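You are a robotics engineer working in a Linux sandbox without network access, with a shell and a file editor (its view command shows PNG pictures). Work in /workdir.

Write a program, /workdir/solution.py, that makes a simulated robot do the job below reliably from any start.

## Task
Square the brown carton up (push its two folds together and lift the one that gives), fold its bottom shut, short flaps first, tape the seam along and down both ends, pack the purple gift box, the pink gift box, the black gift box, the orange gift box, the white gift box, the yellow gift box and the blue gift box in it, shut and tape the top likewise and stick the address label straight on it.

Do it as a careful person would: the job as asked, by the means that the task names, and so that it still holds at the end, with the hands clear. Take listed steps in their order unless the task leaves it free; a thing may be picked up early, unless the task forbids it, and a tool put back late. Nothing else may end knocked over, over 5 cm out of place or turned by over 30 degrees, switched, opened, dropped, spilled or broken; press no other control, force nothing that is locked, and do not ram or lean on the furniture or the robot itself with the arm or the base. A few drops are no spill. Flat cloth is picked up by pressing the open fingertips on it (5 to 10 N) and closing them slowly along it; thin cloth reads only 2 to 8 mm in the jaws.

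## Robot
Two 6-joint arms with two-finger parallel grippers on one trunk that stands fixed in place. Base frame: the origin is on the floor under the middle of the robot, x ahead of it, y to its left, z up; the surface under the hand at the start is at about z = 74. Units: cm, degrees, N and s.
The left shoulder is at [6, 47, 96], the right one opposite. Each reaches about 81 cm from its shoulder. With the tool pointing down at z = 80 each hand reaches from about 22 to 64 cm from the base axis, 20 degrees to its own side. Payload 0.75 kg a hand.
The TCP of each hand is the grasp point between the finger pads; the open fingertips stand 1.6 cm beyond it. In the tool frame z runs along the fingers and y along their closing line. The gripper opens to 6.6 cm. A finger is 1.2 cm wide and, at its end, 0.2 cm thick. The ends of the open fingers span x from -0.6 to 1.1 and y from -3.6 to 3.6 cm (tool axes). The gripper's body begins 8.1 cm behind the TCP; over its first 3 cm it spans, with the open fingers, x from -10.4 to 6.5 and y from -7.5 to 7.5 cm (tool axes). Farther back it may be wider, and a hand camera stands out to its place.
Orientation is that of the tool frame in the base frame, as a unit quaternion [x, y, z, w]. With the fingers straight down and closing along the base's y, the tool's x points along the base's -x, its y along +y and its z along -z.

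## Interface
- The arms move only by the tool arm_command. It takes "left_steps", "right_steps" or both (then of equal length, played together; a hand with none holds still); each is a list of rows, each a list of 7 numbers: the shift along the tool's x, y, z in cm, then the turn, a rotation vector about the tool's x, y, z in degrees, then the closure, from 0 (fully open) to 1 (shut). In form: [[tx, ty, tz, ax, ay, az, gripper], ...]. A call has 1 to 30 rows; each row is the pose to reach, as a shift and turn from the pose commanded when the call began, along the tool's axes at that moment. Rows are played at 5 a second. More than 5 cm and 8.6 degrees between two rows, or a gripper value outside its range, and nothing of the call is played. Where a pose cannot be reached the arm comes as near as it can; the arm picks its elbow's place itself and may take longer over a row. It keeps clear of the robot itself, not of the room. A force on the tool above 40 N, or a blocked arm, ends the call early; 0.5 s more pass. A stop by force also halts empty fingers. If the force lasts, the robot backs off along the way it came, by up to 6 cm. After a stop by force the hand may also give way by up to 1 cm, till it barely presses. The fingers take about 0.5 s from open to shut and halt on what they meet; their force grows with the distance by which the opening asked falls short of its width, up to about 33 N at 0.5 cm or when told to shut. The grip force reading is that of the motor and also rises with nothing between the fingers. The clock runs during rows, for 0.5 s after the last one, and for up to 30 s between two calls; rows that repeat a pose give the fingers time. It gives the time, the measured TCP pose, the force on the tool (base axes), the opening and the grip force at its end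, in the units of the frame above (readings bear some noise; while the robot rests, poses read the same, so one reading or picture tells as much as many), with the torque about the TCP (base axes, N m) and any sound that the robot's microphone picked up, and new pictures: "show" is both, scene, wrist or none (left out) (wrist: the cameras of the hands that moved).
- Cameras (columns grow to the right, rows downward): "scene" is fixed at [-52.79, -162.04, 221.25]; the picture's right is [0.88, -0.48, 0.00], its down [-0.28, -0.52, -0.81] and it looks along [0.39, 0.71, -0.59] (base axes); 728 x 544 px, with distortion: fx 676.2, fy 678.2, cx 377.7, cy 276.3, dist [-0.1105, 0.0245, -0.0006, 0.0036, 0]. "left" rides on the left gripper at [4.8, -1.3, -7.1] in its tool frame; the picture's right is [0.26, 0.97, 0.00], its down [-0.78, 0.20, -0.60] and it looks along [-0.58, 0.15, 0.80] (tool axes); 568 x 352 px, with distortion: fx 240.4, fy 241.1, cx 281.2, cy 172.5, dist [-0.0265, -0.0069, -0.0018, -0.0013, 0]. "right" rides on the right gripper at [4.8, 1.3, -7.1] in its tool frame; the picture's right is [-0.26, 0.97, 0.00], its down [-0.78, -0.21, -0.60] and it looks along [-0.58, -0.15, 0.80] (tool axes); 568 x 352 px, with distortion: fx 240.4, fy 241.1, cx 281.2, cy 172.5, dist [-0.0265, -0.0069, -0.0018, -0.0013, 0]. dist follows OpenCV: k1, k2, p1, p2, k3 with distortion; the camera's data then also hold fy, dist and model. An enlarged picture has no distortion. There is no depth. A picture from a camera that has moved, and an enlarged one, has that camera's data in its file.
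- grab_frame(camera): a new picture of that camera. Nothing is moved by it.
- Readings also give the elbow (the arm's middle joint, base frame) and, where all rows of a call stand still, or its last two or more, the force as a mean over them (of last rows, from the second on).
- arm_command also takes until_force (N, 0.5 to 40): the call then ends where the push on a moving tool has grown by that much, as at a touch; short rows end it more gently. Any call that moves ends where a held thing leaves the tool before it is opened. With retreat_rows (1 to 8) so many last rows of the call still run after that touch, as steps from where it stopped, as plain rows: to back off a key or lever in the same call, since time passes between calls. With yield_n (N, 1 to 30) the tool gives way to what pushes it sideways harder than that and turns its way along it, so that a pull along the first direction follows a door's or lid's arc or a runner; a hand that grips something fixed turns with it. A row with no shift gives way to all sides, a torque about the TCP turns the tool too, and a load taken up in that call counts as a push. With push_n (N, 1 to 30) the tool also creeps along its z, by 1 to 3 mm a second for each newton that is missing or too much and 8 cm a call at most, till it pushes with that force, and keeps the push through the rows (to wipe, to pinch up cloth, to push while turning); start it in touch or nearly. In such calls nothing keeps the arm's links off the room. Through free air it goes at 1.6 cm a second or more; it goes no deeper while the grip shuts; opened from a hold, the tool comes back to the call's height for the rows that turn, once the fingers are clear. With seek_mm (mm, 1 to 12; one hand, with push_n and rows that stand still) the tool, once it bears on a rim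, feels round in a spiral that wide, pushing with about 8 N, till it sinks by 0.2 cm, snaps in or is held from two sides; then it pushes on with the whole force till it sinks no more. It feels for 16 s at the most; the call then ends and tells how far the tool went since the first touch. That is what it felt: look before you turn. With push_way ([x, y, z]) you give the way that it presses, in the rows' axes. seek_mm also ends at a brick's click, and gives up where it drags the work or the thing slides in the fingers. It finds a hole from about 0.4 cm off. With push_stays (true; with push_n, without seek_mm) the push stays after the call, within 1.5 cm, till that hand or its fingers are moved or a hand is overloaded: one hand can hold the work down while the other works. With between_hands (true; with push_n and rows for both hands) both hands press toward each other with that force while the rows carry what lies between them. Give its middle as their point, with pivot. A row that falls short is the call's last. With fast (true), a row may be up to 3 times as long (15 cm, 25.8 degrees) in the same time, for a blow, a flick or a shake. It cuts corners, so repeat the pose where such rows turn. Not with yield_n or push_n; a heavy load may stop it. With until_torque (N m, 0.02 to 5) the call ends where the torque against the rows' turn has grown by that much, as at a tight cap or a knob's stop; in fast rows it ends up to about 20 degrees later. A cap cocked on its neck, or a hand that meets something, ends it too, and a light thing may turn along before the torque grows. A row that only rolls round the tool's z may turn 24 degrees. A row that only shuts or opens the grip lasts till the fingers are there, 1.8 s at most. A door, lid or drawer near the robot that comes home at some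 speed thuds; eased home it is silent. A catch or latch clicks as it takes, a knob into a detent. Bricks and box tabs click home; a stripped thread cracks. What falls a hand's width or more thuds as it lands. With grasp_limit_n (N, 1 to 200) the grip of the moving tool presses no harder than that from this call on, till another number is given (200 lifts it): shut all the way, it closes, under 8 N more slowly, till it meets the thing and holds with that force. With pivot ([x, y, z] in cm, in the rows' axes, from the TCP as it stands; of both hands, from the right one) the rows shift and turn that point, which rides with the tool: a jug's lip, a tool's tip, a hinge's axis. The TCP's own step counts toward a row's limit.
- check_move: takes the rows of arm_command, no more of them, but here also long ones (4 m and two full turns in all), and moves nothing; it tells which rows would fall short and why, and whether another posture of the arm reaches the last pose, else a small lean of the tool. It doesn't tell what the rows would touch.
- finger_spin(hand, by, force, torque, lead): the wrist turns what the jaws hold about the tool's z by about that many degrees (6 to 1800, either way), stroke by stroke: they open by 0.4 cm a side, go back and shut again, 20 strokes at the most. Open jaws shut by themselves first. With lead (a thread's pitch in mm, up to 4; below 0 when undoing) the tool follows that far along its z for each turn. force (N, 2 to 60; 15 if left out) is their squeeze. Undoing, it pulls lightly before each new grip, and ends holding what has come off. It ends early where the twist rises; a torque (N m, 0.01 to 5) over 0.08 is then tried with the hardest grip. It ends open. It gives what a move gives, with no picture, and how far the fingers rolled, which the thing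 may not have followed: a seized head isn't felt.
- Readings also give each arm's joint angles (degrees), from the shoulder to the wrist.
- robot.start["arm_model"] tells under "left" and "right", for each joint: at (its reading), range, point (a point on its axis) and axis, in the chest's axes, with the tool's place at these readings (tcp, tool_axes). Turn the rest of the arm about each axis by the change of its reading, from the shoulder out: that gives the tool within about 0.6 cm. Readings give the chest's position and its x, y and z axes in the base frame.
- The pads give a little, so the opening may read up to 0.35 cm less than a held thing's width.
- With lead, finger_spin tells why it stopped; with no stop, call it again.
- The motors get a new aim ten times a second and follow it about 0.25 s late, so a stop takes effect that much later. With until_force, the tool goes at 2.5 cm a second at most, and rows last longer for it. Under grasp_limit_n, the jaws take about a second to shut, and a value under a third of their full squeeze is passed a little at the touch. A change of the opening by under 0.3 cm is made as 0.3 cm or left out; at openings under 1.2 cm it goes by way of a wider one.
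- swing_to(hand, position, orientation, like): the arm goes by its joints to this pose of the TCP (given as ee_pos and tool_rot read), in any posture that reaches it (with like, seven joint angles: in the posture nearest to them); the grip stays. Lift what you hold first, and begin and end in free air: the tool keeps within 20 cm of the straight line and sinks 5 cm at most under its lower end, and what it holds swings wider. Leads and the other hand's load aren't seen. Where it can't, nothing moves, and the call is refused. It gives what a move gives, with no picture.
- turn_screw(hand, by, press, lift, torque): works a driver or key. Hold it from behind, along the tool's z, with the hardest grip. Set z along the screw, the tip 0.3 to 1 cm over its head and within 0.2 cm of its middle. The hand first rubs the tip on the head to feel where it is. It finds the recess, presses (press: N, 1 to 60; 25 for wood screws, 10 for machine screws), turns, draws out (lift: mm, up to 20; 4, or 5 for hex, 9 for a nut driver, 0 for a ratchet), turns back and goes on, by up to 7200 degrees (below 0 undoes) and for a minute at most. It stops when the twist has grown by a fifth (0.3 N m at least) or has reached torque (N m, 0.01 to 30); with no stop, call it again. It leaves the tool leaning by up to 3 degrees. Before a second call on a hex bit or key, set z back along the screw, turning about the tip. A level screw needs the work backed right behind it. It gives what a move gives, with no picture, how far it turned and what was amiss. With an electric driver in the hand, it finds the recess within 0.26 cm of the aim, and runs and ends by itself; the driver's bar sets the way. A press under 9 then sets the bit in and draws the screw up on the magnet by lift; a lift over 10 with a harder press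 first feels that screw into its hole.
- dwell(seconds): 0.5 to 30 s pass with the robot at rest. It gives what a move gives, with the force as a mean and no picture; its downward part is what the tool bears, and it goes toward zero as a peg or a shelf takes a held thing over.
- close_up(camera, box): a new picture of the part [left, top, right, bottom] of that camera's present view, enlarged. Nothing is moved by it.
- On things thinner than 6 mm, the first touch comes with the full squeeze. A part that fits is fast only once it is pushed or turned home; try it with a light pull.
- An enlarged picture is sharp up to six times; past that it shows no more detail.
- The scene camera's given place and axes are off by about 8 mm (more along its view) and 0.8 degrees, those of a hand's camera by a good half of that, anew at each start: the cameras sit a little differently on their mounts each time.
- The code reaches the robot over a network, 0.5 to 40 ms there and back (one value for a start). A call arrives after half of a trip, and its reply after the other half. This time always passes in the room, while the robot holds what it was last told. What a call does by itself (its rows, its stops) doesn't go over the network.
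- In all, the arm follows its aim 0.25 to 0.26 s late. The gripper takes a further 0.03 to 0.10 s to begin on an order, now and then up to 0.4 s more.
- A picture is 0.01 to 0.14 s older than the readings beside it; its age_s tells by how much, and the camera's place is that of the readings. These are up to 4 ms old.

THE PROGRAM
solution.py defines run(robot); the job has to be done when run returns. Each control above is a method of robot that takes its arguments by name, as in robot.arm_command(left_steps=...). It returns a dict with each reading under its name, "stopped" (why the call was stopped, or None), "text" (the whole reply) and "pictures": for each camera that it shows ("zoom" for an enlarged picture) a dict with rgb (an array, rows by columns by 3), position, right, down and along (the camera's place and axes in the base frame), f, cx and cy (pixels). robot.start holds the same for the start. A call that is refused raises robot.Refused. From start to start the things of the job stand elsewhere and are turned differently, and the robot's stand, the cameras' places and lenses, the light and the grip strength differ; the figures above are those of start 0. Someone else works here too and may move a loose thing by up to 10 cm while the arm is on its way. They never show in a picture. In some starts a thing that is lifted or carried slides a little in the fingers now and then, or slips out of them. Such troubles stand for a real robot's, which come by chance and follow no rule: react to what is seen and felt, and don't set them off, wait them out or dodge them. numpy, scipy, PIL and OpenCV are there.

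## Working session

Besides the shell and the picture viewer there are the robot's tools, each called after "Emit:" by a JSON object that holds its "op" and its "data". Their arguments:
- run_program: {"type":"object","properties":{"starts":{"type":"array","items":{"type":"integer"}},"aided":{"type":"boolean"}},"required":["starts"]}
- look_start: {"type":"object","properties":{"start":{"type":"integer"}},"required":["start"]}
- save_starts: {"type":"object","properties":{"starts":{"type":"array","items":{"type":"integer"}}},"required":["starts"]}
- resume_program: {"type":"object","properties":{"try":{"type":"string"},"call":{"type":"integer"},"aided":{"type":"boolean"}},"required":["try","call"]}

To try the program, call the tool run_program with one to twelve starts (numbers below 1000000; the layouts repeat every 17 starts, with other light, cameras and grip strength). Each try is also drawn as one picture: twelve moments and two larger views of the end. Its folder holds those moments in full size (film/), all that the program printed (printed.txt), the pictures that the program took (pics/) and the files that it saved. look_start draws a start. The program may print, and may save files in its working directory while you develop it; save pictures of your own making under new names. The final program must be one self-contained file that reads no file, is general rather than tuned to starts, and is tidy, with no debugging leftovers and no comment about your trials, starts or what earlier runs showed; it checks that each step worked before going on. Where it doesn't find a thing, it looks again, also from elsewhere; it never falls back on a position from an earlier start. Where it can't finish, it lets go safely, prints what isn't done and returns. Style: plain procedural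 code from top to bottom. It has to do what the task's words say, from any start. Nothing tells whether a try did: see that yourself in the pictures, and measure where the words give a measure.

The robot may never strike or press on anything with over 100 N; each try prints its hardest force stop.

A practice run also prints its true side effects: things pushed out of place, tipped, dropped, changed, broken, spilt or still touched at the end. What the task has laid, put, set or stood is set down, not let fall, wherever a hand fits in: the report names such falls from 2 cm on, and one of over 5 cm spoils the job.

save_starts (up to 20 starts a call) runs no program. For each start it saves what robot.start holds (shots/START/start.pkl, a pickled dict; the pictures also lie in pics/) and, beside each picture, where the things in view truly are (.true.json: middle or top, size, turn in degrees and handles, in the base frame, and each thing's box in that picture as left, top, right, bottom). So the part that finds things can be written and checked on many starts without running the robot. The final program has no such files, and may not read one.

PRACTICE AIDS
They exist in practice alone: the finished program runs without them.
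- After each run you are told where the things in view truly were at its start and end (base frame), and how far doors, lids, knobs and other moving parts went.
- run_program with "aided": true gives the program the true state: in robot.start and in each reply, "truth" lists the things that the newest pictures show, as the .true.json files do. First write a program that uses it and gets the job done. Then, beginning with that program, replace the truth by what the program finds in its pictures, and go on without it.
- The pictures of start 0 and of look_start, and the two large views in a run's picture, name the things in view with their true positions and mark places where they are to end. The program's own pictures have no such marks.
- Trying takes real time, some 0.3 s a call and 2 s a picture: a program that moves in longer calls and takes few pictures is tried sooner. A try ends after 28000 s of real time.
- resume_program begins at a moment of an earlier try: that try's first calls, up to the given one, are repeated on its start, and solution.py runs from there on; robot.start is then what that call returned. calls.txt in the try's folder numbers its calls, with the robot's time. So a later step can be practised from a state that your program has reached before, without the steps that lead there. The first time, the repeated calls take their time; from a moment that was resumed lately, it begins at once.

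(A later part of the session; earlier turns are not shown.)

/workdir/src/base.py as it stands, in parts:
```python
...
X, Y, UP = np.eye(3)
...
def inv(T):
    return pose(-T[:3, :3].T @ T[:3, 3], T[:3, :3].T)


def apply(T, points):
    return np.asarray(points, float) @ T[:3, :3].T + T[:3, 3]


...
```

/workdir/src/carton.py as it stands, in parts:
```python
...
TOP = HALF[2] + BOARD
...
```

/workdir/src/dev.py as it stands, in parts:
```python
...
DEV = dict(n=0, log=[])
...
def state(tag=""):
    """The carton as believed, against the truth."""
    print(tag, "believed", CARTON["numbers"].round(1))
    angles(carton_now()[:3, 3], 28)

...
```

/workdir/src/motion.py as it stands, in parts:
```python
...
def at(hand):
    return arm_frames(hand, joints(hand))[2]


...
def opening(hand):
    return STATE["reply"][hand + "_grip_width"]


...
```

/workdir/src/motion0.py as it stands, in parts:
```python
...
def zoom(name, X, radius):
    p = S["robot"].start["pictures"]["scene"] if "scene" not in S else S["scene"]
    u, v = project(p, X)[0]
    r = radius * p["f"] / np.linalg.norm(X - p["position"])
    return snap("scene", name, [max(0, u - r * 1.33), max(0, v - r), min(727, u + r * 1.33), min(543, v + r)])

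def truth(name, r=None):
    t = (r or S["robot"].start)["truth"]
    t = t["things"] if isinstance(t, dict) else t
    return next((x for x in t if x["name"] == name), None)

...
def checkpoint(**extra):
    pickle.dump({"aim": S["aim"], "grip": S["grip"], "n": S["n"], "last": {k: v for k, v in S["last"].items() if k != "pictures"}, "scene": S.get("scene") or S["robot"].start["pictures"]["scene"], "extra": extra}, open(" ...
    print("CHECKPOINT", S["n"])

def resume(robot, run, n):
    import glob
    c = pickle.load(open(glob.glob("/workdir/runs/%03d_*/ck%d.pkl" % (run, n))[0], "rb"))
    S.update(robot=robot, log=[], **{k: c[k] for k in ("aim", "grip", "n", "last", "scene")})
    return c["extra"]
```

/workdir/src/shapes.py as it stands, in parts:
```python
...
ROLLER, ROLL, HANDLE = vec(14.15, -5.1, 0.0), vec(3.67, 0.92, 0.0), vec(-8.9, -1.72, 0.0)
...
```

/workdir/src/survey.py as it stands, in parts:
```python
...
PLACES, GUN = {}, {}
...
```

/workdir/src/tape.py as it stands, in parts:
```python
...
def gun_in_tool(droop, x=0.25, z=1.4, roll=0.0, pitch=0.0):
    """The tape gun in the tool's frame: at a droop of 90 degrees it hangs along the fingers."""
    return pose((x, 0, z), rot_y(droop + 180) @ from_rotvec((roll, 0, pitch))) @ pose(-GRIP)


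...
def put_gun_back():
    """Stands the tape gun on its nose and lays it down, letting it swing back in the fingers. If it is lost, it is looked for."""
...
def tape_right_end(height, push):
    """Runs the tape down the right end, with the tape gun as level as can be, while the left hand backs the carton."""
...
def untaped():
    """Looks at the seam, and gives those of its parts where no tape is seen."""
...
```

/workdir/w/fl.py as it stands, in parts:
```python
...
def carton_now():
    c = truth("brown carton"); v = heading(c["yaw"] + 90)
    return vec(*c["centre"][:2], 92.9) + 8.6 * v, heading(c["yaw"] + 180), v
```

```bash
cd /workdir && cat src/tape.py
```

```text
# ---------------------------------------------------------------- taping

GRIP, NOSE, GUN_WEIGHT = vec(-7.5, -1.72, 0.0), vec(15.3, 0.0, -2.9), 4.5
HANGING = vec(0.8, 1.2, 0.0, 0.0)
# Pressing on the top or on the right end, the arm gives way toward the far side, so it aims beside the seam.
BESIDE = -0.9


def gun_in_tool(droop, x=0.25, z=1.4, roll=0.0, pitch=0.0):
    """The tape gun in the tool's frame: at a droop of 90 degrees it hangs along the fingers."""
    return pose((x, 0, z), rot_y(droop + 180) @ from_rotvec((roll, 0, pitch))) @ pose(-GRIP)


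def gun_grip(raised, K):
    """The tool's pose on the tape gun at its home, raised about its nose."""
    return gun_pose(*GUN["home"]) @ pose(NOSE, rot_y(raised)) @ pose(-NOSE) @ inv(K)


def holds_gun():
    return 1.6 < opening("right") < 3.4


def carry_gun(numbers):
    K = gun_in_tool(*numbers)
    balls = np.array([(x, -1.72, 0, 2.2) for x in (-14, -11, -4)] + [(*ROLLER, 2.8), (10.5, -3.5, 0, 2.8)]
                     + [(*(ROLL + 3 * heading(60 * k)), 3.0) for k in range(6)])
    GUN["seat"] = numbers
    STATE["right"].update(held=np.column_stack([apply(K, balls[:, :3]), balls[:, 3]]), load=(apply(K, (2, 0, 0)), 0.6 * GUN_WEIGHT * UP))


def held_gun():
    """Tells if the tape gun is in the right hand, and notes how it sits there where the cameras show that clearly."""
    if not holds_gun():
        return False
    STATE["right"]["held"] = np.zeros((0, 4))
    T, best = at("right"), (0.42, GUN["seat"])
    views = [look("left"), zoom(apply(T @ gun_in_tool(*GUN["seat"]), ROLL), 22)]
    for change in (0, -8, 8, -17, 17):
        numbers, errors, share = fit_edges(views, lambda x: gun_solids(T @ gun_in_tool(*x)), (GUN["seat"][0] + change, *HANGING),
                                           (8, 0.3, 0.3, 1, 1), (16, 10, 6, 4, 3, 2), others=blocks_but(["gun"]))
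        print("gun", numbers.round(1), round(errors[0], 1), round(share, 2)) if change == 0 or (errors[0] < 1.0 and share - abs(change) / 100 > best[0]) else None
        if errors[0] < 1.0:
            best = max(best, (share - abs(change) / 100, numbers), key=lambda item: item[0])
    carry_gun(best[1])
    return True


def lifting_way(slope, droop):
    """The way down to the tape gun's handle, up with it, and over to where it will hang straight down at this droop."""
    G = gun_pose(*PLACES["gun"])
    T = G @ inv(gun_in_tool(slope if G[2, 2] > 0 else 180 - slope))
    high, hanging = T[:3, 3] + 22.8 * UP + G[:3, 0] * (8, 8, 0), tool_axes(np.cross(G[:3, 1], UP), G[:3, 1] * (1, 1, 0))
    return from_above(T, 8) + [pose(high, T[:3, :3]), pose(high, hanging @ gun_in_tool(droop)[:3, :3].T)]


def gun_at_home():
    place = PLACES["gun"]
    return len(place) == 3 and np.hypot(*(place - GUN["home"])[:2]) < 3.5 and abs(wrap(place[2] - GUN["home"][2])) < 20


def let_gun_swing(droop):
    """Eases the grip, so that the tape gun swings down to this droop; if it falls short, again with the hand turned on
    by as much as the fingers' friction holds it back. Tells if it is still held."""
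    for attempt in range(2):
        fingers("right", 1.0, 8, grasp_limit_n=10)
        fingers("right", 1.0, 6, grasp_limit_n=200)
        if not held_gun():
            return False
        turned = [goal("right") @ pose((0, 0, 0), rot_y(-more)) for more in (19, 14, 9)]
        further = [T for T in turned if posture("right", T, joints("right"))[1] > 0]
        if attempt or GUN["seat"][0] > droop - 0.5 or not further or not move(right=further[0]):
            return True
        carry_gun(vec(droop + 2, *HANGING))


def lift_gun(droop):
    """Takes the tape gun by its handle, and lets it swing round in the fingers to this droop. Tells if it hangs there."""
    fingers("right", 0.2)
    slopes, at_home = (20, 10, 0, 35, -15, 50, -35), gun_at_home()
    merit, number, way, q = rate("right", [lifting_way(slope, droop) for slope in slopes], ["gun"], reach=25, gap=0.8)
    if merit < -1.0:
        raise Trouble("the tape gun is out of reach")
    travel("right", q)
    if len(PLACES["gun"]) == 3 and not still_there("right", "gun", [look("right"), zoom(vec(*PLACES["gun"][:2], TABLE), 20)]):
        GUN["home"] = PLACES["gun"] if at_home and len(PLACES["gun"]) == 3 else GUN["home"]
        return False
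    way = lifting_way(slopes[number], droop)
    move(right=[shifted(way[1], 3 * UP), way[1]], cm=1.5)
    fingers("right", 1.0, 5, grasp_limit_n=200)
    STATE["right"]["halted"], GUN["seat"] = way[1], vec(droop + 4, *HANGING)
    del ROOM["gun"], PLACES["gun"]
    if holds_gun() and move(right=way[2:], cm=2.0) and let_gun_swing(droop):
        return True
    put_gun_back()
    return False


def put_gun_back():
    """Stands the tape gun on its nose and lays it down, letting it swing back in the fingers. If it is lost, it is looked for."""
    if held_gun():
        seat, lying = GUN["seat"], lambda slope: vec(slope, *GUN["seat"][1:3], 0, 0)
        ways = [[gun_grip(raised * t, gun_in_tool(*(t * seat + (1 - t) * lying(slope)))) for t in np.linspace(1, 0, 8)]
                for raised in (70, 60) for slope in (20, 5, 35)]
        STATE["right"]["held"] = np.zeros((0, 4))
        way, q = choose("right", [[shifted(way[0], 5 * UP)] + way for way in ways], gap=0.8)
        carry_gun(seat)
        travel("right", q)
        if holds_gun() and move(right=way[1], cm=1.5):
            STATE["right"]["load"] = None
            move(right=way[2:], cm=1.5)
    kept = holds_gun()
    let_go("right", 0.0, 8.0 * (at("right")[2, 3] < TABLE + 22))
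    note("gun", GUN["home"] if kept else vec(*STATE["right"]["halted"][:2, 3], 0))
    find_again("right", "gun", [look("right"), zoom(vec(*PLACES["gun"][:2], TABLE), 22)], fallen=not kept)


def rolling_over_ways(G, fall):
    """The open hand comes down on the handle of the tape gun that stands on its roll, and rolls it over in this direction."""
    foot, ways = vec(*(apply(G, ROLL) + 2.5 * fall)[:2], TABLE), []
    for angle, x, slope, flip in [(a, x, s, f) for a in (70, 55, 42) for x in (1, 3.5, -3) for s in (0, 20, -20, 40, -40) for f in (1, -1)]:
        along = turn(G[:3, 2], slope) @ tool_axes(G[:3, 2], -UP)[:, 1]
        T = put((0.25, 0, 0.4), apply(G, HANDLE + x * X), tool_axes(along, flip * G[:3, 2]))
        way = [pose(foot + 0.3 * t * UP, turn(np.cross(UP, fall), t * angle)) @ pose(-foot) @ T for t in np.linspace(0, 1, 5)]
        ways.append([T @ pose((0, 0, -8))] + way + [way[-1] @ pose((0, 0, -7))])
    return ways


def lay_gun_over():
    """Lays the tape gun over where it stands on its roll: onto its side plate, unless there is only room on the other side."""
    G, options = gun_pose(*PLACES["gun"]), []
    fingers("right", 0.0)
    for side in (1, -1):
        fall = -side * unit(G[:3, 2] * (1, 1, 0))
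        landing = np.array([(*(apply(G, point) + 8.3 * fall)[:2], TABLE + 3, radius)
                            for point, radius in ((ROLL, 5.0), (HANDLE, 3.0), (ROLLER, 2.0))])
        merit, _, way, q = rate("right", rolling_over_ways(G, fall), ["gun"], reach=8, gap=0.5)
        options.append((min(merit, 0.3) + min(ruler(blocks_but(("gun", "table")))(landing).min(), 0) / 8 + 0.1 * side, way, q))
    merit, way, q = max(options, key=lambda option: option[0])
    if merit < -2:
        raise Trouble("the tape gun is out of reach")
    travel("right", q)
    move(right=way[1], cm=1.5)
    fingers("right", 1.0, 5, grasp_limit_n=200)
    move(right=way[2:-1], cm=1.0, degrees=4)
    fingers("right", 0.0)
    move(right=goal("right") @ pose((0, 0, -7)), cm=0.7)
    find_again("right", "gun", [], fallen=True)


def bring_gun_home():
    """Sees to it that the tape gun lies on its side plate, where it belongs."""
    for attempt in range(6):
        if gun_at_home() or attempt > 2 and len(PLACES["gun"]) == 3:
            return
        if abs(gun_pose(*PLACES["gun"])[2, 2]) < 0.6:
            lay_gun_over()
        elif lift_gun(86):
            put_gun_back()
    raise Trouble("could not lay the tape gun back in its place")


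def take_gun():
    for attempt in range(5):
        bring_gun_home()
        if lift_gun(139):
            return
    raise Trouble("could not pick up the tape gun")


def rolling(x, z, slope, y=0.0):
    """The tool's pose that has the roller's axis at this place of the carton, z counted from its top, with the handle ahead."""
    axes = rot_z(-angle_of("shear")) @ np.column_stack([rot_y(-slope) @ -X, rot_y(-slope) @ UP, Y])
    return carton_now() @ put(ROLLER, (x, y + GUN["aside"], TOP + z), axes) @ inv(gun_in_tool(*GUN["seat"]))


def roll(*places):
    move(right=[rolling(*place) for place in places], cm=0.7, degrees=4)


def backing_ways():
    """The open left hand stands against the left end wall."""
    ways = []
    for slope, flip in [(slope, flip) for slope in (35, 25, 45, 15) for flip in (1, -1)]:
        T = carton_now() @ put(TIP, (-HALF[0] - 0.4, 0, TOP - 3), rot_z(-angle_of("shear")) @ tool_axes(lean(X, slope), flip * Y))
        ways.append([shifted(T, 6 * UP - 2.5 * inward("lefthand")), shifted(T, -1.5 * inward("lefthand")), T])
    return ways


def roller_lag():
    return carton_now()[:3, :3].T @ lag("right", apply(gun_in_tool(*GUN["seat"]), ROLLER))


def sits_well():
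    """Looks how the tape gun sits in the fingers now, and tells if it can be worked so."""
    return held_gun() and 124 < GUN["seat"][0] < 160


def bear_on_end(x, z, slope, push, snug):
    """Takes the roller to this place at an end wall, and on inward till the arm lags by `push`. Gives the x that it ends at.
    A level tape gun tips as it pries the jaws wider than `snug`, which the hand makes up for."""
    end = np.sign(x)
    while True:
        tipped = 11 * np.clip(opening("right") - snug, 0, 0.35) * np.cos(np.radians(slope))
        roll((x, z + tipped - np.clip(roller_lag()[2], -0.3, 0.8), slope, BESIDE * (end > 0)))
        short = push - end * roller_lag()[0]
        print("   press", round(x, 1), round(z, 1), roller_lag().round(1), opening("right"))
        if short < 0.15 or opening("right") > snug + 0.24 or abs(x) < (10.5 if end > 0 else 7.0):
            return x
        x -= end * min(short + 0.15, 0.7)


def tape_left_end(push):
    stroke = [rolling(-16, -4.8, 88), rolling(-9.3, -4.8, 88), rolling(-9, 0, 78), rolling(12, 0, 78)]
    set_out("right", [[rolling(x, z, 88)] + stroke for x, z in ((-17.5, -1), (-17, -3), (-16, -4.5))], (*SHELL, "left"))
    if not sits_well():
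        return False
    roll((-16, -4.8, 88), (-14, -4.8, 88))
    x, snug = -9.6, opening("right")
    for z in (-4.9, -3.0, -1.2):
        x = bear_on_end(x, z, 88, push, snug)
    roll((x, -0.2, 88), (-12.5, 0.3, 86), (-13, 1.5, 86), (-12.5, 3, 82))
    return sits_well()


def tape_top(first, last):
    """Sets the roller on the seam and runs it along in short runs. Tells if it was felt to bear on the top all the way."""
    landing, depth = np.clip(first, -9.5, 9.5), -0.6
    roll((landing, 3, 78), (landing, depth, 78, BESIDE))
    for x in (first, *np.arange(first + 3, last, 5), last):
        if roller_lag()[2] < 0.5 or abs(roller_lag()[0]) > 2.5:
            move(right=shifted(goal("right"), 5 * UP))
            return False
        depth = np.clip(depth + roller_lag()[2] - 1.7, -1.8, 0.4)
        roll((x - roller_lag()[0], depth, 78, BESIDE))
    return True


def tape_holds():
    """Eases both hands off the flaps and looks whether the tape keeps them down; if not, they rise together,
    and the left hand presses them down again."""
    holding = goal("left")
    move(shifted(at("left"), 2.5 * UP), shifted(goal("right"), 4 * UP))
    glance(look("left"), near=(58, 90), far=(58, 90))
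    angles = angle_of("near"), angle_of("far")
    holds = min(angles) > 76 or max(angles) > 85
    expect(near=90, far=90)
    if not holds:
        move(left=holding, cm=1.0)
    return holds


def stroke_down(slopes, start, push, snug):
    """Runs the roller down the right end wall from this height. Tells if it bore on the wall all the way, and not on the top edge."""
    x = 13.0
    roll((15, start, slopes[0], BESIDE))
    for z, share in ((start, 0), (start, 0), (-2.9, 0.33), (-4.6, 0.67), (-5.9, 1)):
        x = bear_on_end(x, z, slopes[0] + share * (slopes[1] - slopes[0]), push, snug)
        if z > -3 and (roller_lag()[0] < 0.7 or roller_lag()[2] > 1.25):
            roll((15, 1.0, slopes[0], BESIDE))
            return False
    move(right=shifted(goal("right"), 5 * inward("lefthand")), cm=0.7)
    return True


def tape_right_end(height, push):
    """Runs the tape down the right end, with the tape gun as level as can be, while the left hand backs the carton."""
    backing, snug = set_out("left", backing_ways(), SHELL), opening("right")
    move(left=backing[1:], cm=1.0)
    slopes = ((-6, -6), (-5, 0), (-2, 4), (2, 8), (8, 13), (15, 19), (24, 26))
    strokes = [[(18, height + 4, first), (16, height, first), (11, height - 0.5, first), (11, -6.4, last), (16, -6.4, last)]
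               for first, last in slopes]
    merit, number, _, q = rate("right", [[rolling(*place, BESIDE) for place in stroke] for stroke in strokes], SHELL, reach=6, gap=1.0)
    if merit < -0.3:
        raise Trouble("the right end of the carton is out of reach")
    travel("right", q)
    print("   slope", slopes[number], merit)
    if sits_well():
        roll((16.5, height, slopes[number][0], BESIDE))
        for lower in (0, 0.7, 1.5):
            if stroke_down(slopes[number], height - lower, push, snug):
                break
    move(backing[1::-1], [rolling(20, -4, 35), rolling(25, -3, 70)], cm=1.0, degrees=5)


def tape_seam(height, push):
    """Runs the tape up the left end, along the seam and down the right end. The left hand lets go once the tape holds the flaps."""
    for attempt in range(4):
        take_gun()
        if tape_left_end(push + 0.8):
            glance(look("left"))
            if tape_top(-11.3, -9) and (attempt == 3 or tape_holds()):
                break
        put_gun_back()
    else:
        raise Trouble("could not set the tape on the seam")
    move(left=shifted(goal("left"), 3 * UP - 12 * inward("far") - 3 * inward("lefthand")))
    STATE["left"]["busy"] = False
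    if tape_top(-9, 11.5):
        roll((12, 4, 78))
        CARTON["taped"] = True
        glance(look("left"))
        tape_right_end(height, push)
    put_gun_back()
    bring_gun_home()


def tape_tints(view, spots):
    """By how much the seam is more orange at each of these spots than such board beside it as is lit alike."""
    def orange_and_red(spot_, across):
        points = apply(carton_now(), [spot_ + side * y * Y for y in across for side in (-1, 1)])
        return tints_at(view, points)[0] @ np.array([(1, -0.5, 0), (2 / 3, -1 / 3, 1)]).T

    def excess(orange, red):
        return orange - np.median(board[np.argsort(np.abs(board[:, 1] - red))[:6 + len(spots) // 3], 0])

    board = np.vstack([orange_and_red(spot_, (4.8, 5.4, 6.0, 6.6)) for spot_ in spots])
    seams = [orange_and_red(spot_, (0.7, 1.1, 1.5)) for spot_ in spots]
    return np.array([excess(*np.median(seam, 0)) if len(seam) > 2 and len(board) > len(spots) else 0.0 for seam in seams])


def end_shows_tape(view, end, length=5.0):
    """Tells if this view faces the left (-1) or right (1) end wall, and shows the tape running so far down it without a gap."""
    edge = vec(end * (HALF[0] + BOARD), 0, TOP)
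    if end * unit(apply(inv(carton_now()), view["eye"][:3, 3]) - edge)[0] < 0.42:
        return False
    depths = np.linspace(0.8, 5.0, 43)
    tints = tape_tints(view, [edge - depth * UP for depth in depths])
    return (tints > np.maximum(0.42 * grey_closing(tints, 13), 0.1))[depths <= length].all()


def untaped():
    """Looks at the seam, and gives those of its parts where no tape is seen."""
    views, spots = inspect(), [vec(x, 0, TOP + 0.1) for x in np.arange(-11, 11.1, 2)]
    checks = dict(left=lambda: any(end_shows_tape(view, -1) for view in views),
                  corner=lambda: any(end_shows_tape(view, 1, 1.5) for view in views),
                  right=lambda: any(end_shows_tape(view, 1) for view in views),
                  top=lambda: np.max([tape_tints(view, spots) for view in views], 0).min() > 0.12)
    for part, hand, x, bearing, tilt in (("left", "left", -12, 0, 50), ("left", "left", -12, 25, 60), ("right", "right", 12, -80, 55),
                                         ("right", "right", 12, -60, 45), ("top", "left", 0, 70, 35), ("top", "right", 0, 50, 40)):
        if not checks[part]():
            views.append(peek(hand, apply(carton_now(), (x, 0, 3)), bearing, tilt, distance=27))
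    print("tape", {part: check() for part, check in checks.items()})
    return [part for part, check in checks.items() if not check()]


def tape_shut():
    """Tapes the seam that the left hand holds shut; and again, a little aside and harder, where any of the tape is missing."""
    bare = []
    for aside, push in ((0.0, 1.6), (-0.6, 1.8), (0.6, 1.8), (0.0, 2.1), (-1.3, 2.1), (1.3, 2.1)):
        GUN["aside"], height = aside, -2.0 if bare and "corner" not in bare else -0.7
        if bare and set(bare) <= {"corner", "right"}:
            take_gun()
            tape_right_end(height, push)
            put_gun_back()
            bring_gun_home()
        else:
            if bare:
                fold_long_flaps()
            tape_seam(height, push)
        bare = untaped()
        if not bare:
            return
    raise Trouble("the tape would not stick all along")
```

```bash
cd /workdir && cat src/dev.py && cat mk.sh && cat w/all.py && cat w/x3.py w/x4.py
```

```text
import pickle, os, glob, copy
from PIL import Image
np.set_printoptions(precision=2, suppress=True, linewidth=200)
DEV = dict(n=0, log=[])
_call = call

def call(name, **arguments):
    reply = _call(name, **arguments)
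    DEV["n"] += 1
    if reply.get("stopped") and name != "arm_command": print(DEV["n"], name, "stopped", reply["stopped"])
    if reply.get("truth"): DEV["truth"] = reply["truth"]
    return reply

_move = move
def move(*a, **k):
    ok = _move(*a, **k)
    r = STATE["reply"]
    for h in HANDS:
        if k.get(h) is not None and ok:
            s = STATE[h]
            DEV["log"].append((h, s["q"], posture(h, s["aim"], s["q"])[0], posture(h, at(h), s["q"])[0], s["slack"], r[h + "_wrist_force"], r[h + "_ft_torque"], DEV["n"], s["load"]))
    return ok

def show(h, tag=""):
    r = STATE["reply"]; T = at(h); A = goal(h)
    print(DEV["n"], tag, h[0], "pos", T[:3, 3].round(1), "lag", lag(h).round(1), "rot", rotvec(T[:3, :3] @ A[:3, :3].T).round(1), "F", np.round(r[h + "_wrist_force"]), "w", r[h + "_grip_width"], "q", joints(h).round().astype(int))

def dproject(p, X):
    d = np.atleast_2d(X) - p["position"]
    z = d @ p["along"]
    x, y = d @ p["right"] / z, d @ p["down"] / z
    return np.column_stack([p["cx"] + p["f"] * x, p["cy"] + p.get("fy", p["f"]) * y])

def snap(cam, name=None, box=None):
    r = call("grab_frame", camera=cam) if box is None else call("close_up", camera=cam, box=[int(b) for b in box])
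    p = next(iter(r["pictures"].values()))
    name = "%s%03d" % (name or cam[0], DEV["n"])
    Image.fromarray(p["rgb"]).save(name + ".png")
    pickle.dump(p | {"truth": r.get("truth"), "tools": {h: at(h) for h in HANDS}, "q": {h: motor_angles(h) for h in HANDS}, "w": {h: opening(h) for h in HANDS}, "slack": {h: STATE[h]["slack"] for h in HANDS}}, open(name + ".pkl", "wb"))
    return p

def dzoom(X, radius=25):
    p = DEV.get("scene") or STATE["robot"].start["pictures"]["scene"]
    u, v = dproject(p, X)[0]
    r = radius * p["f"] / np.linalg.norm(X - p["position"])
    return snap("scene", "z", [max(0, u - r * 1.33), max(0, v - r), min(727, u + r * 1.33), min(543, v + r)])

def things():
    t = DEV.get("truth") or STATE["robot"].start["truth"]
    return t["things"] if isinstance(t, dict) else t

def truth(name):
    return next((x for x in things() if x["name"] == name), None)

def angles(X=None, radius=25):
    snap("scene") if X is None else dzoom(np.asarray(X, float), radius)
    short = lambda s: "".join(w[0] for w in s.replace("brown carton", "").replace("bottom", "B").replace("top", "T").replace("flap", "").replace("wall", "W").replace("red tape", "").split()) or "C"
    print("   ", DEV["n"], "; ".join("%s %s" % (short(x["name"]), "%d" % x["now"] if "now" in x else (x.get("centre", x.get("top")), x.get("yaw"), x.get("tilt"))) for x in sorted(things(), key=lambda x: x["name"]) if "carton" in x["name"] or "tape" in x["name"]))

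_view_of = view_of
def view_of(picture, hand=None):
    v = _view_of(picture, hand)
    name = "%s%03d" % (hand[0] if hand else "S" if "dist" in picture and np.any(picture["dist"]) else "z", DEV["n"])
    if "robot" in STATE and DEV.get("save", True):
        pickle.dump(picture | {"truth": DEV.get("truth"), "q": {h: motor_angles(h) for h in HANDS}, "w": {h: opening(h) for h in HANDS}, "cal": calib()}, open(name + ".pkl", "wb"))
        Image.fromarray(picture["rgb"]).save(name + ".png")
    v["file"] = name
    return v

def calib():
    return copy.deepcopy(dict(mount=MOUNT, shoulder=SHOULDER, offsets={h: STATE[h]["offsets"] for h in HANDS}, places=PLACES, room=ROOM, carton=CARTON, gun=GUN, held={h: STATE[h]["held"] for h in HANDS}))

def versus():
    """Found places against the truth."""
    T = {t["name"]: t for t in things()}; out = []
    for n, p in PLACES.items():
        t = next((t for k, t in T.items() if "yaw" in t and "centre" in t and (k == "brown carton" if n == "carton" else n + " gift" in k if n in GIFTS else k.endswith(n))), None)
        if t: out.append("%s %.1f %.1f %.0f" % (n[:3], p[0] - t["centre"][0], p[1] - t["centre"][1], wrap(p[2] - t["yaw"], 90 if n in GIFTS else 360)))
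    print("   vs truth:", "; ".join(out))

def checkpoint(**extra):
    keep = {k: v for k, v in STATE.items() if k != "robot"}
    keep["reply"] = {k: v for k, v in keep["reply"].items() if k != "pictures"}
    pickle.dump(dict(state=keep, n=DEV["n"], truth=DEV.get("truth"), scene=DEV.get("scene") or STATE["robot"].start["pictures"]["scene"], extra=extra, cal=calib()), open("ck%d.pkl" % DEV["n"], "wb"))
    print("CHECKPOINT", DEV["n"])

def resume(robot, run, n):
    c = pickle.load(open("/workdir/runs/%03d_start%s/ck%d.pkl" % (run, DEV.get("start") or os.getcwd().split("start")[-1], n), "rb"))
    if "state" in c: STATE.update(c["state"])
    else:
        STATE["reply"] = c["last"]
        for h in HANDS: STATE[h] = dict(q=c["q"][h], grip=c["grip"][h], load=None, slack=c["slack"][h], goal=c["goal"][h], aim=c["aim"][h])
    STATE["robot"] = robot
    for h in HANDS: STATE[h].setdefault("busy", False); STATE[h].setdefault("gift", None)
    if "cal" in c:
        for d, k in ((MOUNT, "mount"), (SHOULDER, "shoulder"), (PLACES, "places"), (ROOM, "room"), (CARTON, "carton"), (GUN, "gun")): d.update(c["cal"].get(k, {}))
    DEV.update(n=c["n"], scene=c["scene"], truth=c.get("truth"))
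    return c["extra"]

def run(robot):
    try:
        trial(robot)
    except (Trouble, robot.Refused) as e:
        import traceback; print("TROUBLE", DEV["n"], e, [f.name for f in traceback.extract_tb(e.__traceback__)][2:]); checkpoint(); snap("scene"); clear_away()
    pickle.dump(DEV["log"], open("log.pkl", "wb"))
    print(" " * 2500)

def state(tag=""):
    """The carton as believed, against the truth."""
    print(tag, "believed", CARTON["numbers"].round(1))
    angles(carton_now()[:3, 3], 28)

def start_or_resume(robot, run=None, n=None):
    if run: return resume(robot, run, n)
    begin(robot); mount_cameras(); furnish()
    STATE["scene"] = view_of(robot.start["pictures"]["scene"])
    survey(); GUN['home'] = PLACES['gun']; checkpoint()

if False:
    _roll = roll
    def roll(*places):
        for p in (places if DEV.get("slow") else [None]):
            _roll(*([p] if p else places)); C = inv(carton_now()); K0 = gun_in_tool(*GUN["seat"])
            print("  ", DEV["n"], "cmd", np.round(p or places[-1], 1), "read", (apply(C @ at("right") @ K0, ROLLER) - TOP * UP).round(1), "w", opening("right"), "left lag", (C[:3, :3] @ lag("left")).round(1))

def gifts_truth(names=GIFTS):
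    C = inv(carton_now()); out = []
    for n in names:
        t = truth(n + " gift box")
        if t: out.append("%s %s y%d t%d" % (n[:3], apply(C, t["centre"]).round(1), wrap(t["yaw"] - CARTON["numbers"][2], 90), t.get("tilt", 0)))
    t = truth("brown carton inside")
    print("   in C:", "; ".join(out), t and (apply(C, t["top"]).round(1), t["yaw"]))


NAMES = "lay_ready square stand_up crease_short_flaps fold_long_flaps tape_shut tip_over stand_up pack_all fold_top_flaps tape_shut stick_label".split()
def whole(robot, run=None, n=None, last=99):
    first = (start_or_resume(robot, run, n) or {}).get("step", 0)
    if not run and robot.start.get('truth'): versus()
    for k, step in list(enumerate(NAMES))[first:last]:
        DEV["step"] = step
        globals()[step]()
        print("==", k, step, "t=%d" % STATE["reply"]["time_s"], end=" "); checkpoint(step=k + 1)
    if last == 99: clear_away()
    print("ALL DONE")
#!/bin/bash
# usage: mk.sh files...   (dev build: final sources + dev helpers + the given files)
cd /workdir; cat $(cat parts.txt) src/dev.py "$@" > /workdir/solution.py && python3 -m py_compile /workdir/solution.py && wc -l /workdir/solution.py

def trial(robot):
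    whole(robot)

def trial(robot):
    whole(robot, 148, 252)

def trial(robot):
    resume(robot, 153, 155)
    STATE["reply"] = robot.start
    DEV["n"] = int(open("/workdir/w/at.txt").read())
    for name in GIFTS: PLACES.pop(name, None); ROOM.pop(name, None)
    for h in HANDS:
        STATE[h].update(grip=0.0, q=joints(h), goal=at(h), aim=at(h), busy=False); swing(h, joints(h))
    CARTON.update(lying=False, bottom=True, taped=True)
    expect(place=(37.5, -4, -49), shear=-2.3, near=90, far=90, lefthand=90, righthand=102)
    print(untaped())
    checkpoint()
```

```bash
cd /workdir && cat runs/157_start412/printed.txt | tail -40; cat runs/156_start412/printed.txt | tail -40
```

```text
gun [135.    0.8   1.1  -0.3   0.3] 0.2 0.71
gun [139.1   0.8   1.4   0.4   0.4] 0.3 0.25
gun [152.2   1.1   1.1  -0.4   0.3] 0.2 0.71
CHECKPOINT 633
   slope (-2, 4) 0.9652932734030057
gun [152.2   1.1   1.4  -0.1   0.2] 0.2 0.55
   643 cmd [16.5 -2.  -2.  -0.9] read [16.7 -1.3 -1.8] w 2.18 true yz [-2.5 -1.2] (136.0, 89)
   645 cmd [15.  -2.  -2.  -0.9] read [15.  -1.3 -2. ] w 2.18 true yz [-2.3 -1.3] (135.0, 89)
   647 cmd [13.  -2.  -2.  -0.9] read [14.1 -0.9 -1.7] w 2.18 true yz [-2.4 -1.5] (135.0, 88)
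   press 13.0 -2.0 [1.1 0.6 0.3] 2.18
   649 cmd [12.3 -2.3 -2.  -0.9] read [13.8 -0.7 -1.9] w 2.27 true yz [-2.6 -3.1] (135.0, 87)
   press 12.3 -2.0 [1.5 0.8 0.4] 2.27
   651 cmd [11.8 -1.4 -2.  -0.9] read [13.5 -0.7 -1. ] w 2.33 true yz [-2.8 -3.2] (135.0, 86)
   press 11.8 -2.0 [1.6 0.8 0.4] 2.33
   653 cmd [11.5 -0.8 -2.  -0.9] read [13.3 -0.6 -0.3] w 2.4 true yz [-2.9 -3.3] (136.0, 85)
   press 11.5 -2.0 [1.8 0.9 0.4] 2.4
   655 cmd [11.5 -0.  -2.  -0.9] read [13.  -0.7 -0. ] w 2.45 true yz [-3.1 -3.7] (136.0, 85)
   press 11.5 -2.0 [ 1.5  0.8 -0. ] 2.45
   657 cmd [11.5  0.1 -0.  -0.9] read [12.8 -0.7  0.2] w 2.47 true yz [-3.1 -3.6] (136.0, 84)
   press 11.5 -2.9 [1.3 0.8 0.1] 2.47
   659 cmd [11.5 -1.6  2.  -0.9] read [12.7 -0.9 -1.1] w 2.47 true yz [-3.4 -5.1] (137.0, 85)
   press 11.5 -4.6 [1.2 0.6 0.5] 2.47
   661 cmd [11.5 -3.2  4.  -0.9] read [12.6 -0.8 -2.7] w 2.47 true yz [-3.4 -6.6] (137.0, 85)
   press 11.5 -5.9 [1.1 0.7 0.4] 2.47
gun [155.9   0.8   1.1  -0.   -0.3] 1.0 0.39
inspect [ 37.1  -3.9 -46.8  -2.4  85.7  87.2  90.1 102.1] [np.float64(0.57)]
tape {'left': True, 'corner': True, 'right': False, 'top': np.True_}
['right']
CHECKPOINT 684
                                                                                                                                                                                                                                                                                                                                                                                                                                                                                                                                                                                                                                                                                                                                                                                                                                                                                                                                                                                                                                                                                                                                                                                                                                                                     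                                                                                                                                                                                                                                                                                                                                                                                                                                                                                                                                                                                                                                                                                                                                                                                                                                                                                                                                                                                                                                                                                                                                                                                                                                                                                                                               
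   slope (8, 13) 0.9586872946434005
gun [136.9   0.9   1.4  -0.3   0.2] 0.3 0.6
   643 cmd [16.5 -0.9  8.  -0.9] read [16.6 -1.3 -0.4] w 2.18 true yz [-2.3  0.4] (136.0, 89)
   645 cmd [15.  -0.9  8.  -0.9] read [15.  -1.3 -0.7] w 2.18 true yz [-2.1 -0.1] (136.0, 89)
   647 cmd [13.  -1.1  8.  -0.9] read [13.9 -1.  -0.8] w 2.22 true yz [-2.1 -1.2] (135.0, 88)
   press 13.0 -0.9 [0.9 0.5 0.3] 2.22
   649 cmd [12.3 -0.8  8.  -0.9] read [13.2 -1.  -0.6] w 2.33 true yz [-2.1 -2.3] (135.0, 88)
   press 12.3 -0.9 [0.9 0.5 0.2] 2.33
   651 cmd [11.6  0.6  8.  -0.9] read [12.8 -0.8  0.6] w 2.45 true yz [-3.3 -2.6] (136.0, 83)
   press 11.6 -0.9 [1.2 0.7 0. ] 2.45
   653 cmd [11.6  2.   8.  -0.9] read [12.7 -0.7  1.8] w 2.48 true yz [-3.5 -1.5] (137.0, 82)
   press 11.6 -0.9 [ 1.1  0.8 -0.3] 2.48
   655 cmd [11.6  0.6  9.6 -0.9] read [12.8 -0.7  1.2] w 2.48 true yz [-3.4 -2.1] (137.0, 82)
   press 11.6 -2.9 [1.2 0.8 0.6] 2.48
   657 cmd [11.6 -2.  11.4 -0.9] read [12.6 -0.8 -1.4] w 2.48 true yz [-3.6 -4.9] (137.0, 83)
   press 11.6 -4.6 [1.  0.7 0.5] 2.48
   659 cmd [11.6 -3.2 13.  -0.9] read [12.5 -0.8 -3. ] w 2.48 true yz [-3.6 -6.5] (137.0, 83)
   press 11.6 -5.9 [0.9 0.7 0.3] 2.48
gun [136.    1.    1.3  -0.5  -1.4] 0.5 0.68
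inspect [ 37.1  -3.8 -46.6  -2.4  84.5  86.   89.9 101.8] [np.float64(0.57)]
tape {'left': True, 'corner': True, 'right': False, 'top': np.True_}
['right']
CHECKPOINT 682
                                                                                                                                                                                                                                                                                                                                                                                                                                                                                                                                                                                                                                                                                                                                                                                                                                                                                                                                                                                                                                                                                                                                                                                                                                                                                                                                                                                                                                                                                                                                                                                                                                                                                                                                                                                                                                                                                                                                                                                                                                                                                                                                                                                                                                                                                                                     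                                                                                                                                                                                                                                                                               
```

```bash
cd /workdir && cat > w/x5.py <<'EOF'

_roll = roll
def roll(*places):
    _roll(*places); C = inv(carton_now()); K0 = gun_in_tool(*GUN["seat"])
    v = zoom(apply(carton_now(), (15, 0, 3)), 13)
    t = truth("red tape gun"); read = apply(C @ at("right") @ K0, ROLLER) - TOP * UP
    off = (apply(C, t["centre"]) - apply(C @ at("right") @ K0, (0, 0, 0))) if t else 0
    print("  ", DEV["n"], "cmd", np.round(places[-1], 1), "read", read.round(1), "w", opening("right"), "off", np.round(off, 1), t and (t.get("yaw"), t.get("tilt")))

def trial(robot):
    run, aside = open("/workdir/w/at.txt").read().split()
    resume(robot, int(run), 633)
    state()
    GUN["aside"] = float(aside)
    tape_right_end(-2.0, 1.8)
    put_gun_back()
    print(untaped())
    checkpoint()
EOF
echo "157 0.9" > w/at.txt; ./mk.sh w/all.py w/x5.py
```

```text
2825 /workdir/solution.py
```

Emit:
{"op": "resume_program", "data": {"try": "157_start412", "call": 633, "aided": true}}

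```text
start 412: the program ran to its end; ended at 1008 s after 48 calls; force stops 0; side effects: none; picture: runs/158_start412/film.png
truly, at the start (base frame, cm): purple gift box middle [34.4, 19.1, 75.9], turned -100.0 degrees; brown carton inside top [45.2, 2.5, 82.8], turned -90.0 degrees; pink gift box middle [53.7, 35.1, 75.9], turned -176.0 degrees; black gift box middle [50.8, 21.8, 75.9], turned -122.0 degrees; orange gift box middle [42.2, 23.1, 75.9], turned -117.0 degrees; white gift box middle [42.0, -54.1, 75.9], turned 75.0 degrees; yellow gift box middle [56.1, -57.3, 75.9], turned -148.0 degrees; blue gift box middle [68.8, -55.2, 75.9], turned 67.0 degrees; address label middle [61.2, 26.0, 81.5], turned -90.0 degrees; brown carton back bottom flap middle [40.3, -14.5, 75.2], turned to 0.0 degrees (shut 90.0, open 0.0); brown carton right bottom flap middle [40.7, -18.0, 74.5], turned to -0.0 degrees (shut 90.0, open 0.0); brown carton back wall middle [49.7, -14.5, 75.2], turned to 178.0 degrees (shut 90.0, open 0.0); brown carton left bottom flap middle [40.7, 6.0, 74.9], turned to 0.0 degrees (shut 90.0, open 0.0); brown carton right wall middle [49.7, -18.0, 74.5], turned to 2.0 degrees (shut 90.0, open 0.0); brown carton front bottom flap middle [40.3, 2.5, 74.2], turned to 0.0 degrees (shut 90.0, open 0.0); brown carton left wall middle [49.7, 6.0, 74.9], turned to 2.0 degrees (shut 90.0, open 0.0)
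truly, at the end (base frame, cm): brown carton middle [43.3, 2.3, 79.2], turned -47.0 degrees; address label middle [61.2, 26.0, 81.5], turned -90.0 degrees; red tape gun middle [51.3, -37.6, 76.9], turned 2.0 degrees; brown carton right wall middle [45.5, -12.8, 79.2], turned to 87.7 degrees (shut 90.0, open 0.0); brown carton left wall middle [28.8, 5.0, 79.2], turned to 87.7 degrees (shut 90.0, open 0.0); brown carton left top flap middle [31.9, 1.9, 83.9], turned to 89.9 degrees (shut 90.0, open 0.0); brown carton right top flap middle [42.5, -9.8, 82.9], turned to 103.1 degrees (shut 90.0, open 0.0); brown carton left bottom flap middle [31.9, 1.9, 74.5], turned to 89.7 degrees (shut 90.0, open 0.0); brown carton front top flap middle [40.1, -0.7, 84.3], turned to 90.1 degrees (shut 90.0, open 0.0); brown carton back top flap middle [34.2, -7.1, 84.3], turned to 90.2 degrees (shut 90.0, open 0.0); brown carton back wall middle [31.1, -10.1, 79.2], turned to 92.3 degrees (shut 90.0, open 0.0); brown carton front bottom flap middle [40.1, -0.7, 74.2], turned to 90.0 degrees (shut 90.0, open 0.0); brown carton back bottom flap middle [34.2, -7.1, 74.2], turned to 90.0 degrees (shut 90.0, open 0.0); leaflet middle [83.6, -12.0, 87.3], turned -90.0 degrees; tall bronze bearing middle [51.2, -67.0, 75.3], turned -90.0 degrees; label feeder middle [63.8, 26.0, 77.7], turned -90.0 degrees
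truly, parts that move: brown carton back bottom flap turns from 90 (shut) to 0 (open) degrees: 0 at the start, 0 to 90 on the way, 90 at the end; brown carton right bottom flap turns from 90 (shut) to 0 (open) degrees: -0 at the start, -0 to 89.7 on the way, 89.7 at the end; brown carton back wall turns from 90 (shut) to 0 (open) degrees: 178 at the start, 92.3 to 178 on the way, 92.3 at the end; brown carton left bottom flap turns from 90 (shut) to 0 (open) degrees: 0 at the start, 0 to 89.7 on the way, 89.7 at the end; brown carton right wall turns from 90 (shut) to 0 (open) degrees: 2 at the start, 2 to 87.7 on the way, 87.7 at the end; brown carton front bottom flap turns from 90 (shut) to 0 (open) degrees: 0 at the start, 0 to 90 on the way, 90 at the end; brown carton left wall turns from 90 (shut) to 0 (open) degrees: 2 at the start, 2 to 87.7 on the way, 87.7 at the end; brown carton right top flap turns from 90 (shut) to 0 (open) degrees: 103.1 at the start, 103.1 to 103.1 on the way, 103.1 at the end
```

```bash
cd /workdir && cat runs/158_start412/printed.txt | sed 's/ *$//'; ls runs/158_start412
```

```text
 believed [ 36.7  -3.5 -46.7  -2.7  86.7  89.   89.9 102.1]
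    634 C ([43.0, 2.6, 79.2], -47.0, 90); bB 90; bT 90; bW 92; fB 90; fT 90; lB 89; lT 90; lW 87; rT 103; rW 87; g ([53.6, -37.5, 92.4], 0.0, 84)
   slope (-2, 4) 0.9647762605782255
gun [151.8   1.2   1.1  -0.2   0.4] 0.3 0.54
   642 cmd [16.5 -2.  -2.  -0.9] read [16.6  0.3 -1.7] w 2.18 off [-0.1 -0.2  0.1] (136.0, 89)
   644 cmd [15.  -2.  -2.  -0.9] read [15.   0.1 -1.9] w 2.18 off [-0.  -0.2  0.2] (136.0, 89)
   646 cmd [13.  -2.1 -2.  -0.9] read [14.1  0.5 -1.7] w 2.18 off [-0.1 -0.3  0.1] (135.0, 88)
   press 13.0 -2.0 [1.1 0.5 0.4] 2.18
   648 cmd [12.3 -2.4 -2.  -0.9] read [13.8  0.7 -2. ] w 2.26 off [-0.  -0.4 -0.4] (135.0, 88)
   press 12.3 -2.0 [1.5 0.7 0.4] 2.26
   650 cmd [11.8 -1.5 -2.  -0.9] read [13.6  0.8 -1.1] w 2.32 off [-0.1 -0.5 -0.7] (135.0, 87)
   press 11.8 -2.0 [1.7 0.8 0.4] 2.32
   652 cmd [11.8 -0.9 -2.  -0.9] read [13.4  0.8 -0.6] w 2.35 off [-0.1 -0.5 -0.9] (136.0, 86)
   press 11.8 -2.0 [1.6 0.8 0.3] 2.35
   654 cmd [11.4 -0.4 -2.  -0.9] read [13.2  0.8 -0.1] w 2.41 off [-0.  -0.6 -1.1] (136.0, 85)
   press 11.4 -2.0 [1.7 0.8 0.3] 2.41
   656 cmd [11.4 -0.7 -0.  -0.9] read [12.9  0.9 -0.2] w 2.44 off [ 0.1 -0.7 -1.2] (136.0, 85)
   press 11.4 -2.9 [1.5 0.9 0.4] 2.44
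   658 cmd [11.4 -2.2  2.  -0.9] read [12.7  0.7 -1.8] w 2.44 off [ 0.2 -0.7 -1.2] (137.0, 85)
   press 11.4 -4.6 [1.3 0.7 0.3] 2.44
   660 cmd [11.4 -3.4  4.  -0.9] read [12.6  0.5 -3. ] w 2.45 off [ 0.2 -0.7 -1.3] (138.0, 85)
   press 11.4 -5.9 [1.2 0.5 0.4] 2.45
gun [154.9   0.6   1.   -0.4  -2.8] 0.9 0.36
inspect [ 37.1  -3.9 -46.8  -2.4  84.9  86.3  90.1 102. ] [np.float64(0.57)]
tape {'left': True, 'corner': True, 'right': True, 'top': np.True_}
[]
CHECKPOINT 681

calls.txt
ck681.pkl
film
film.png
l639.pkl
l639.png
l663.pkl
l663.png
l674.pkl
l674.png
l679.pkl
l679.png
log.pkl
pics
printed.txt
r671.pkl
r671.png
r676.pkl
r676.png
r681.pkl
r681.png
solution.py
z634.pkl
z634.png
z640.pkl
z640.png
z642.pkl
z642.png
z644.pkl
z644.png
z646.pkl
z646.png
z648.pkl
z648.png
z650.pkl
z650.png
z652.pkl
z652.png
z654.pkl
z654.png
z656.pkl
z656.png
z658.pkl
z658.png
z660.pkl
z660.png
z664.pkl
z664.png
z672.pkl
z672.png
z677.pkl
z677.png
```

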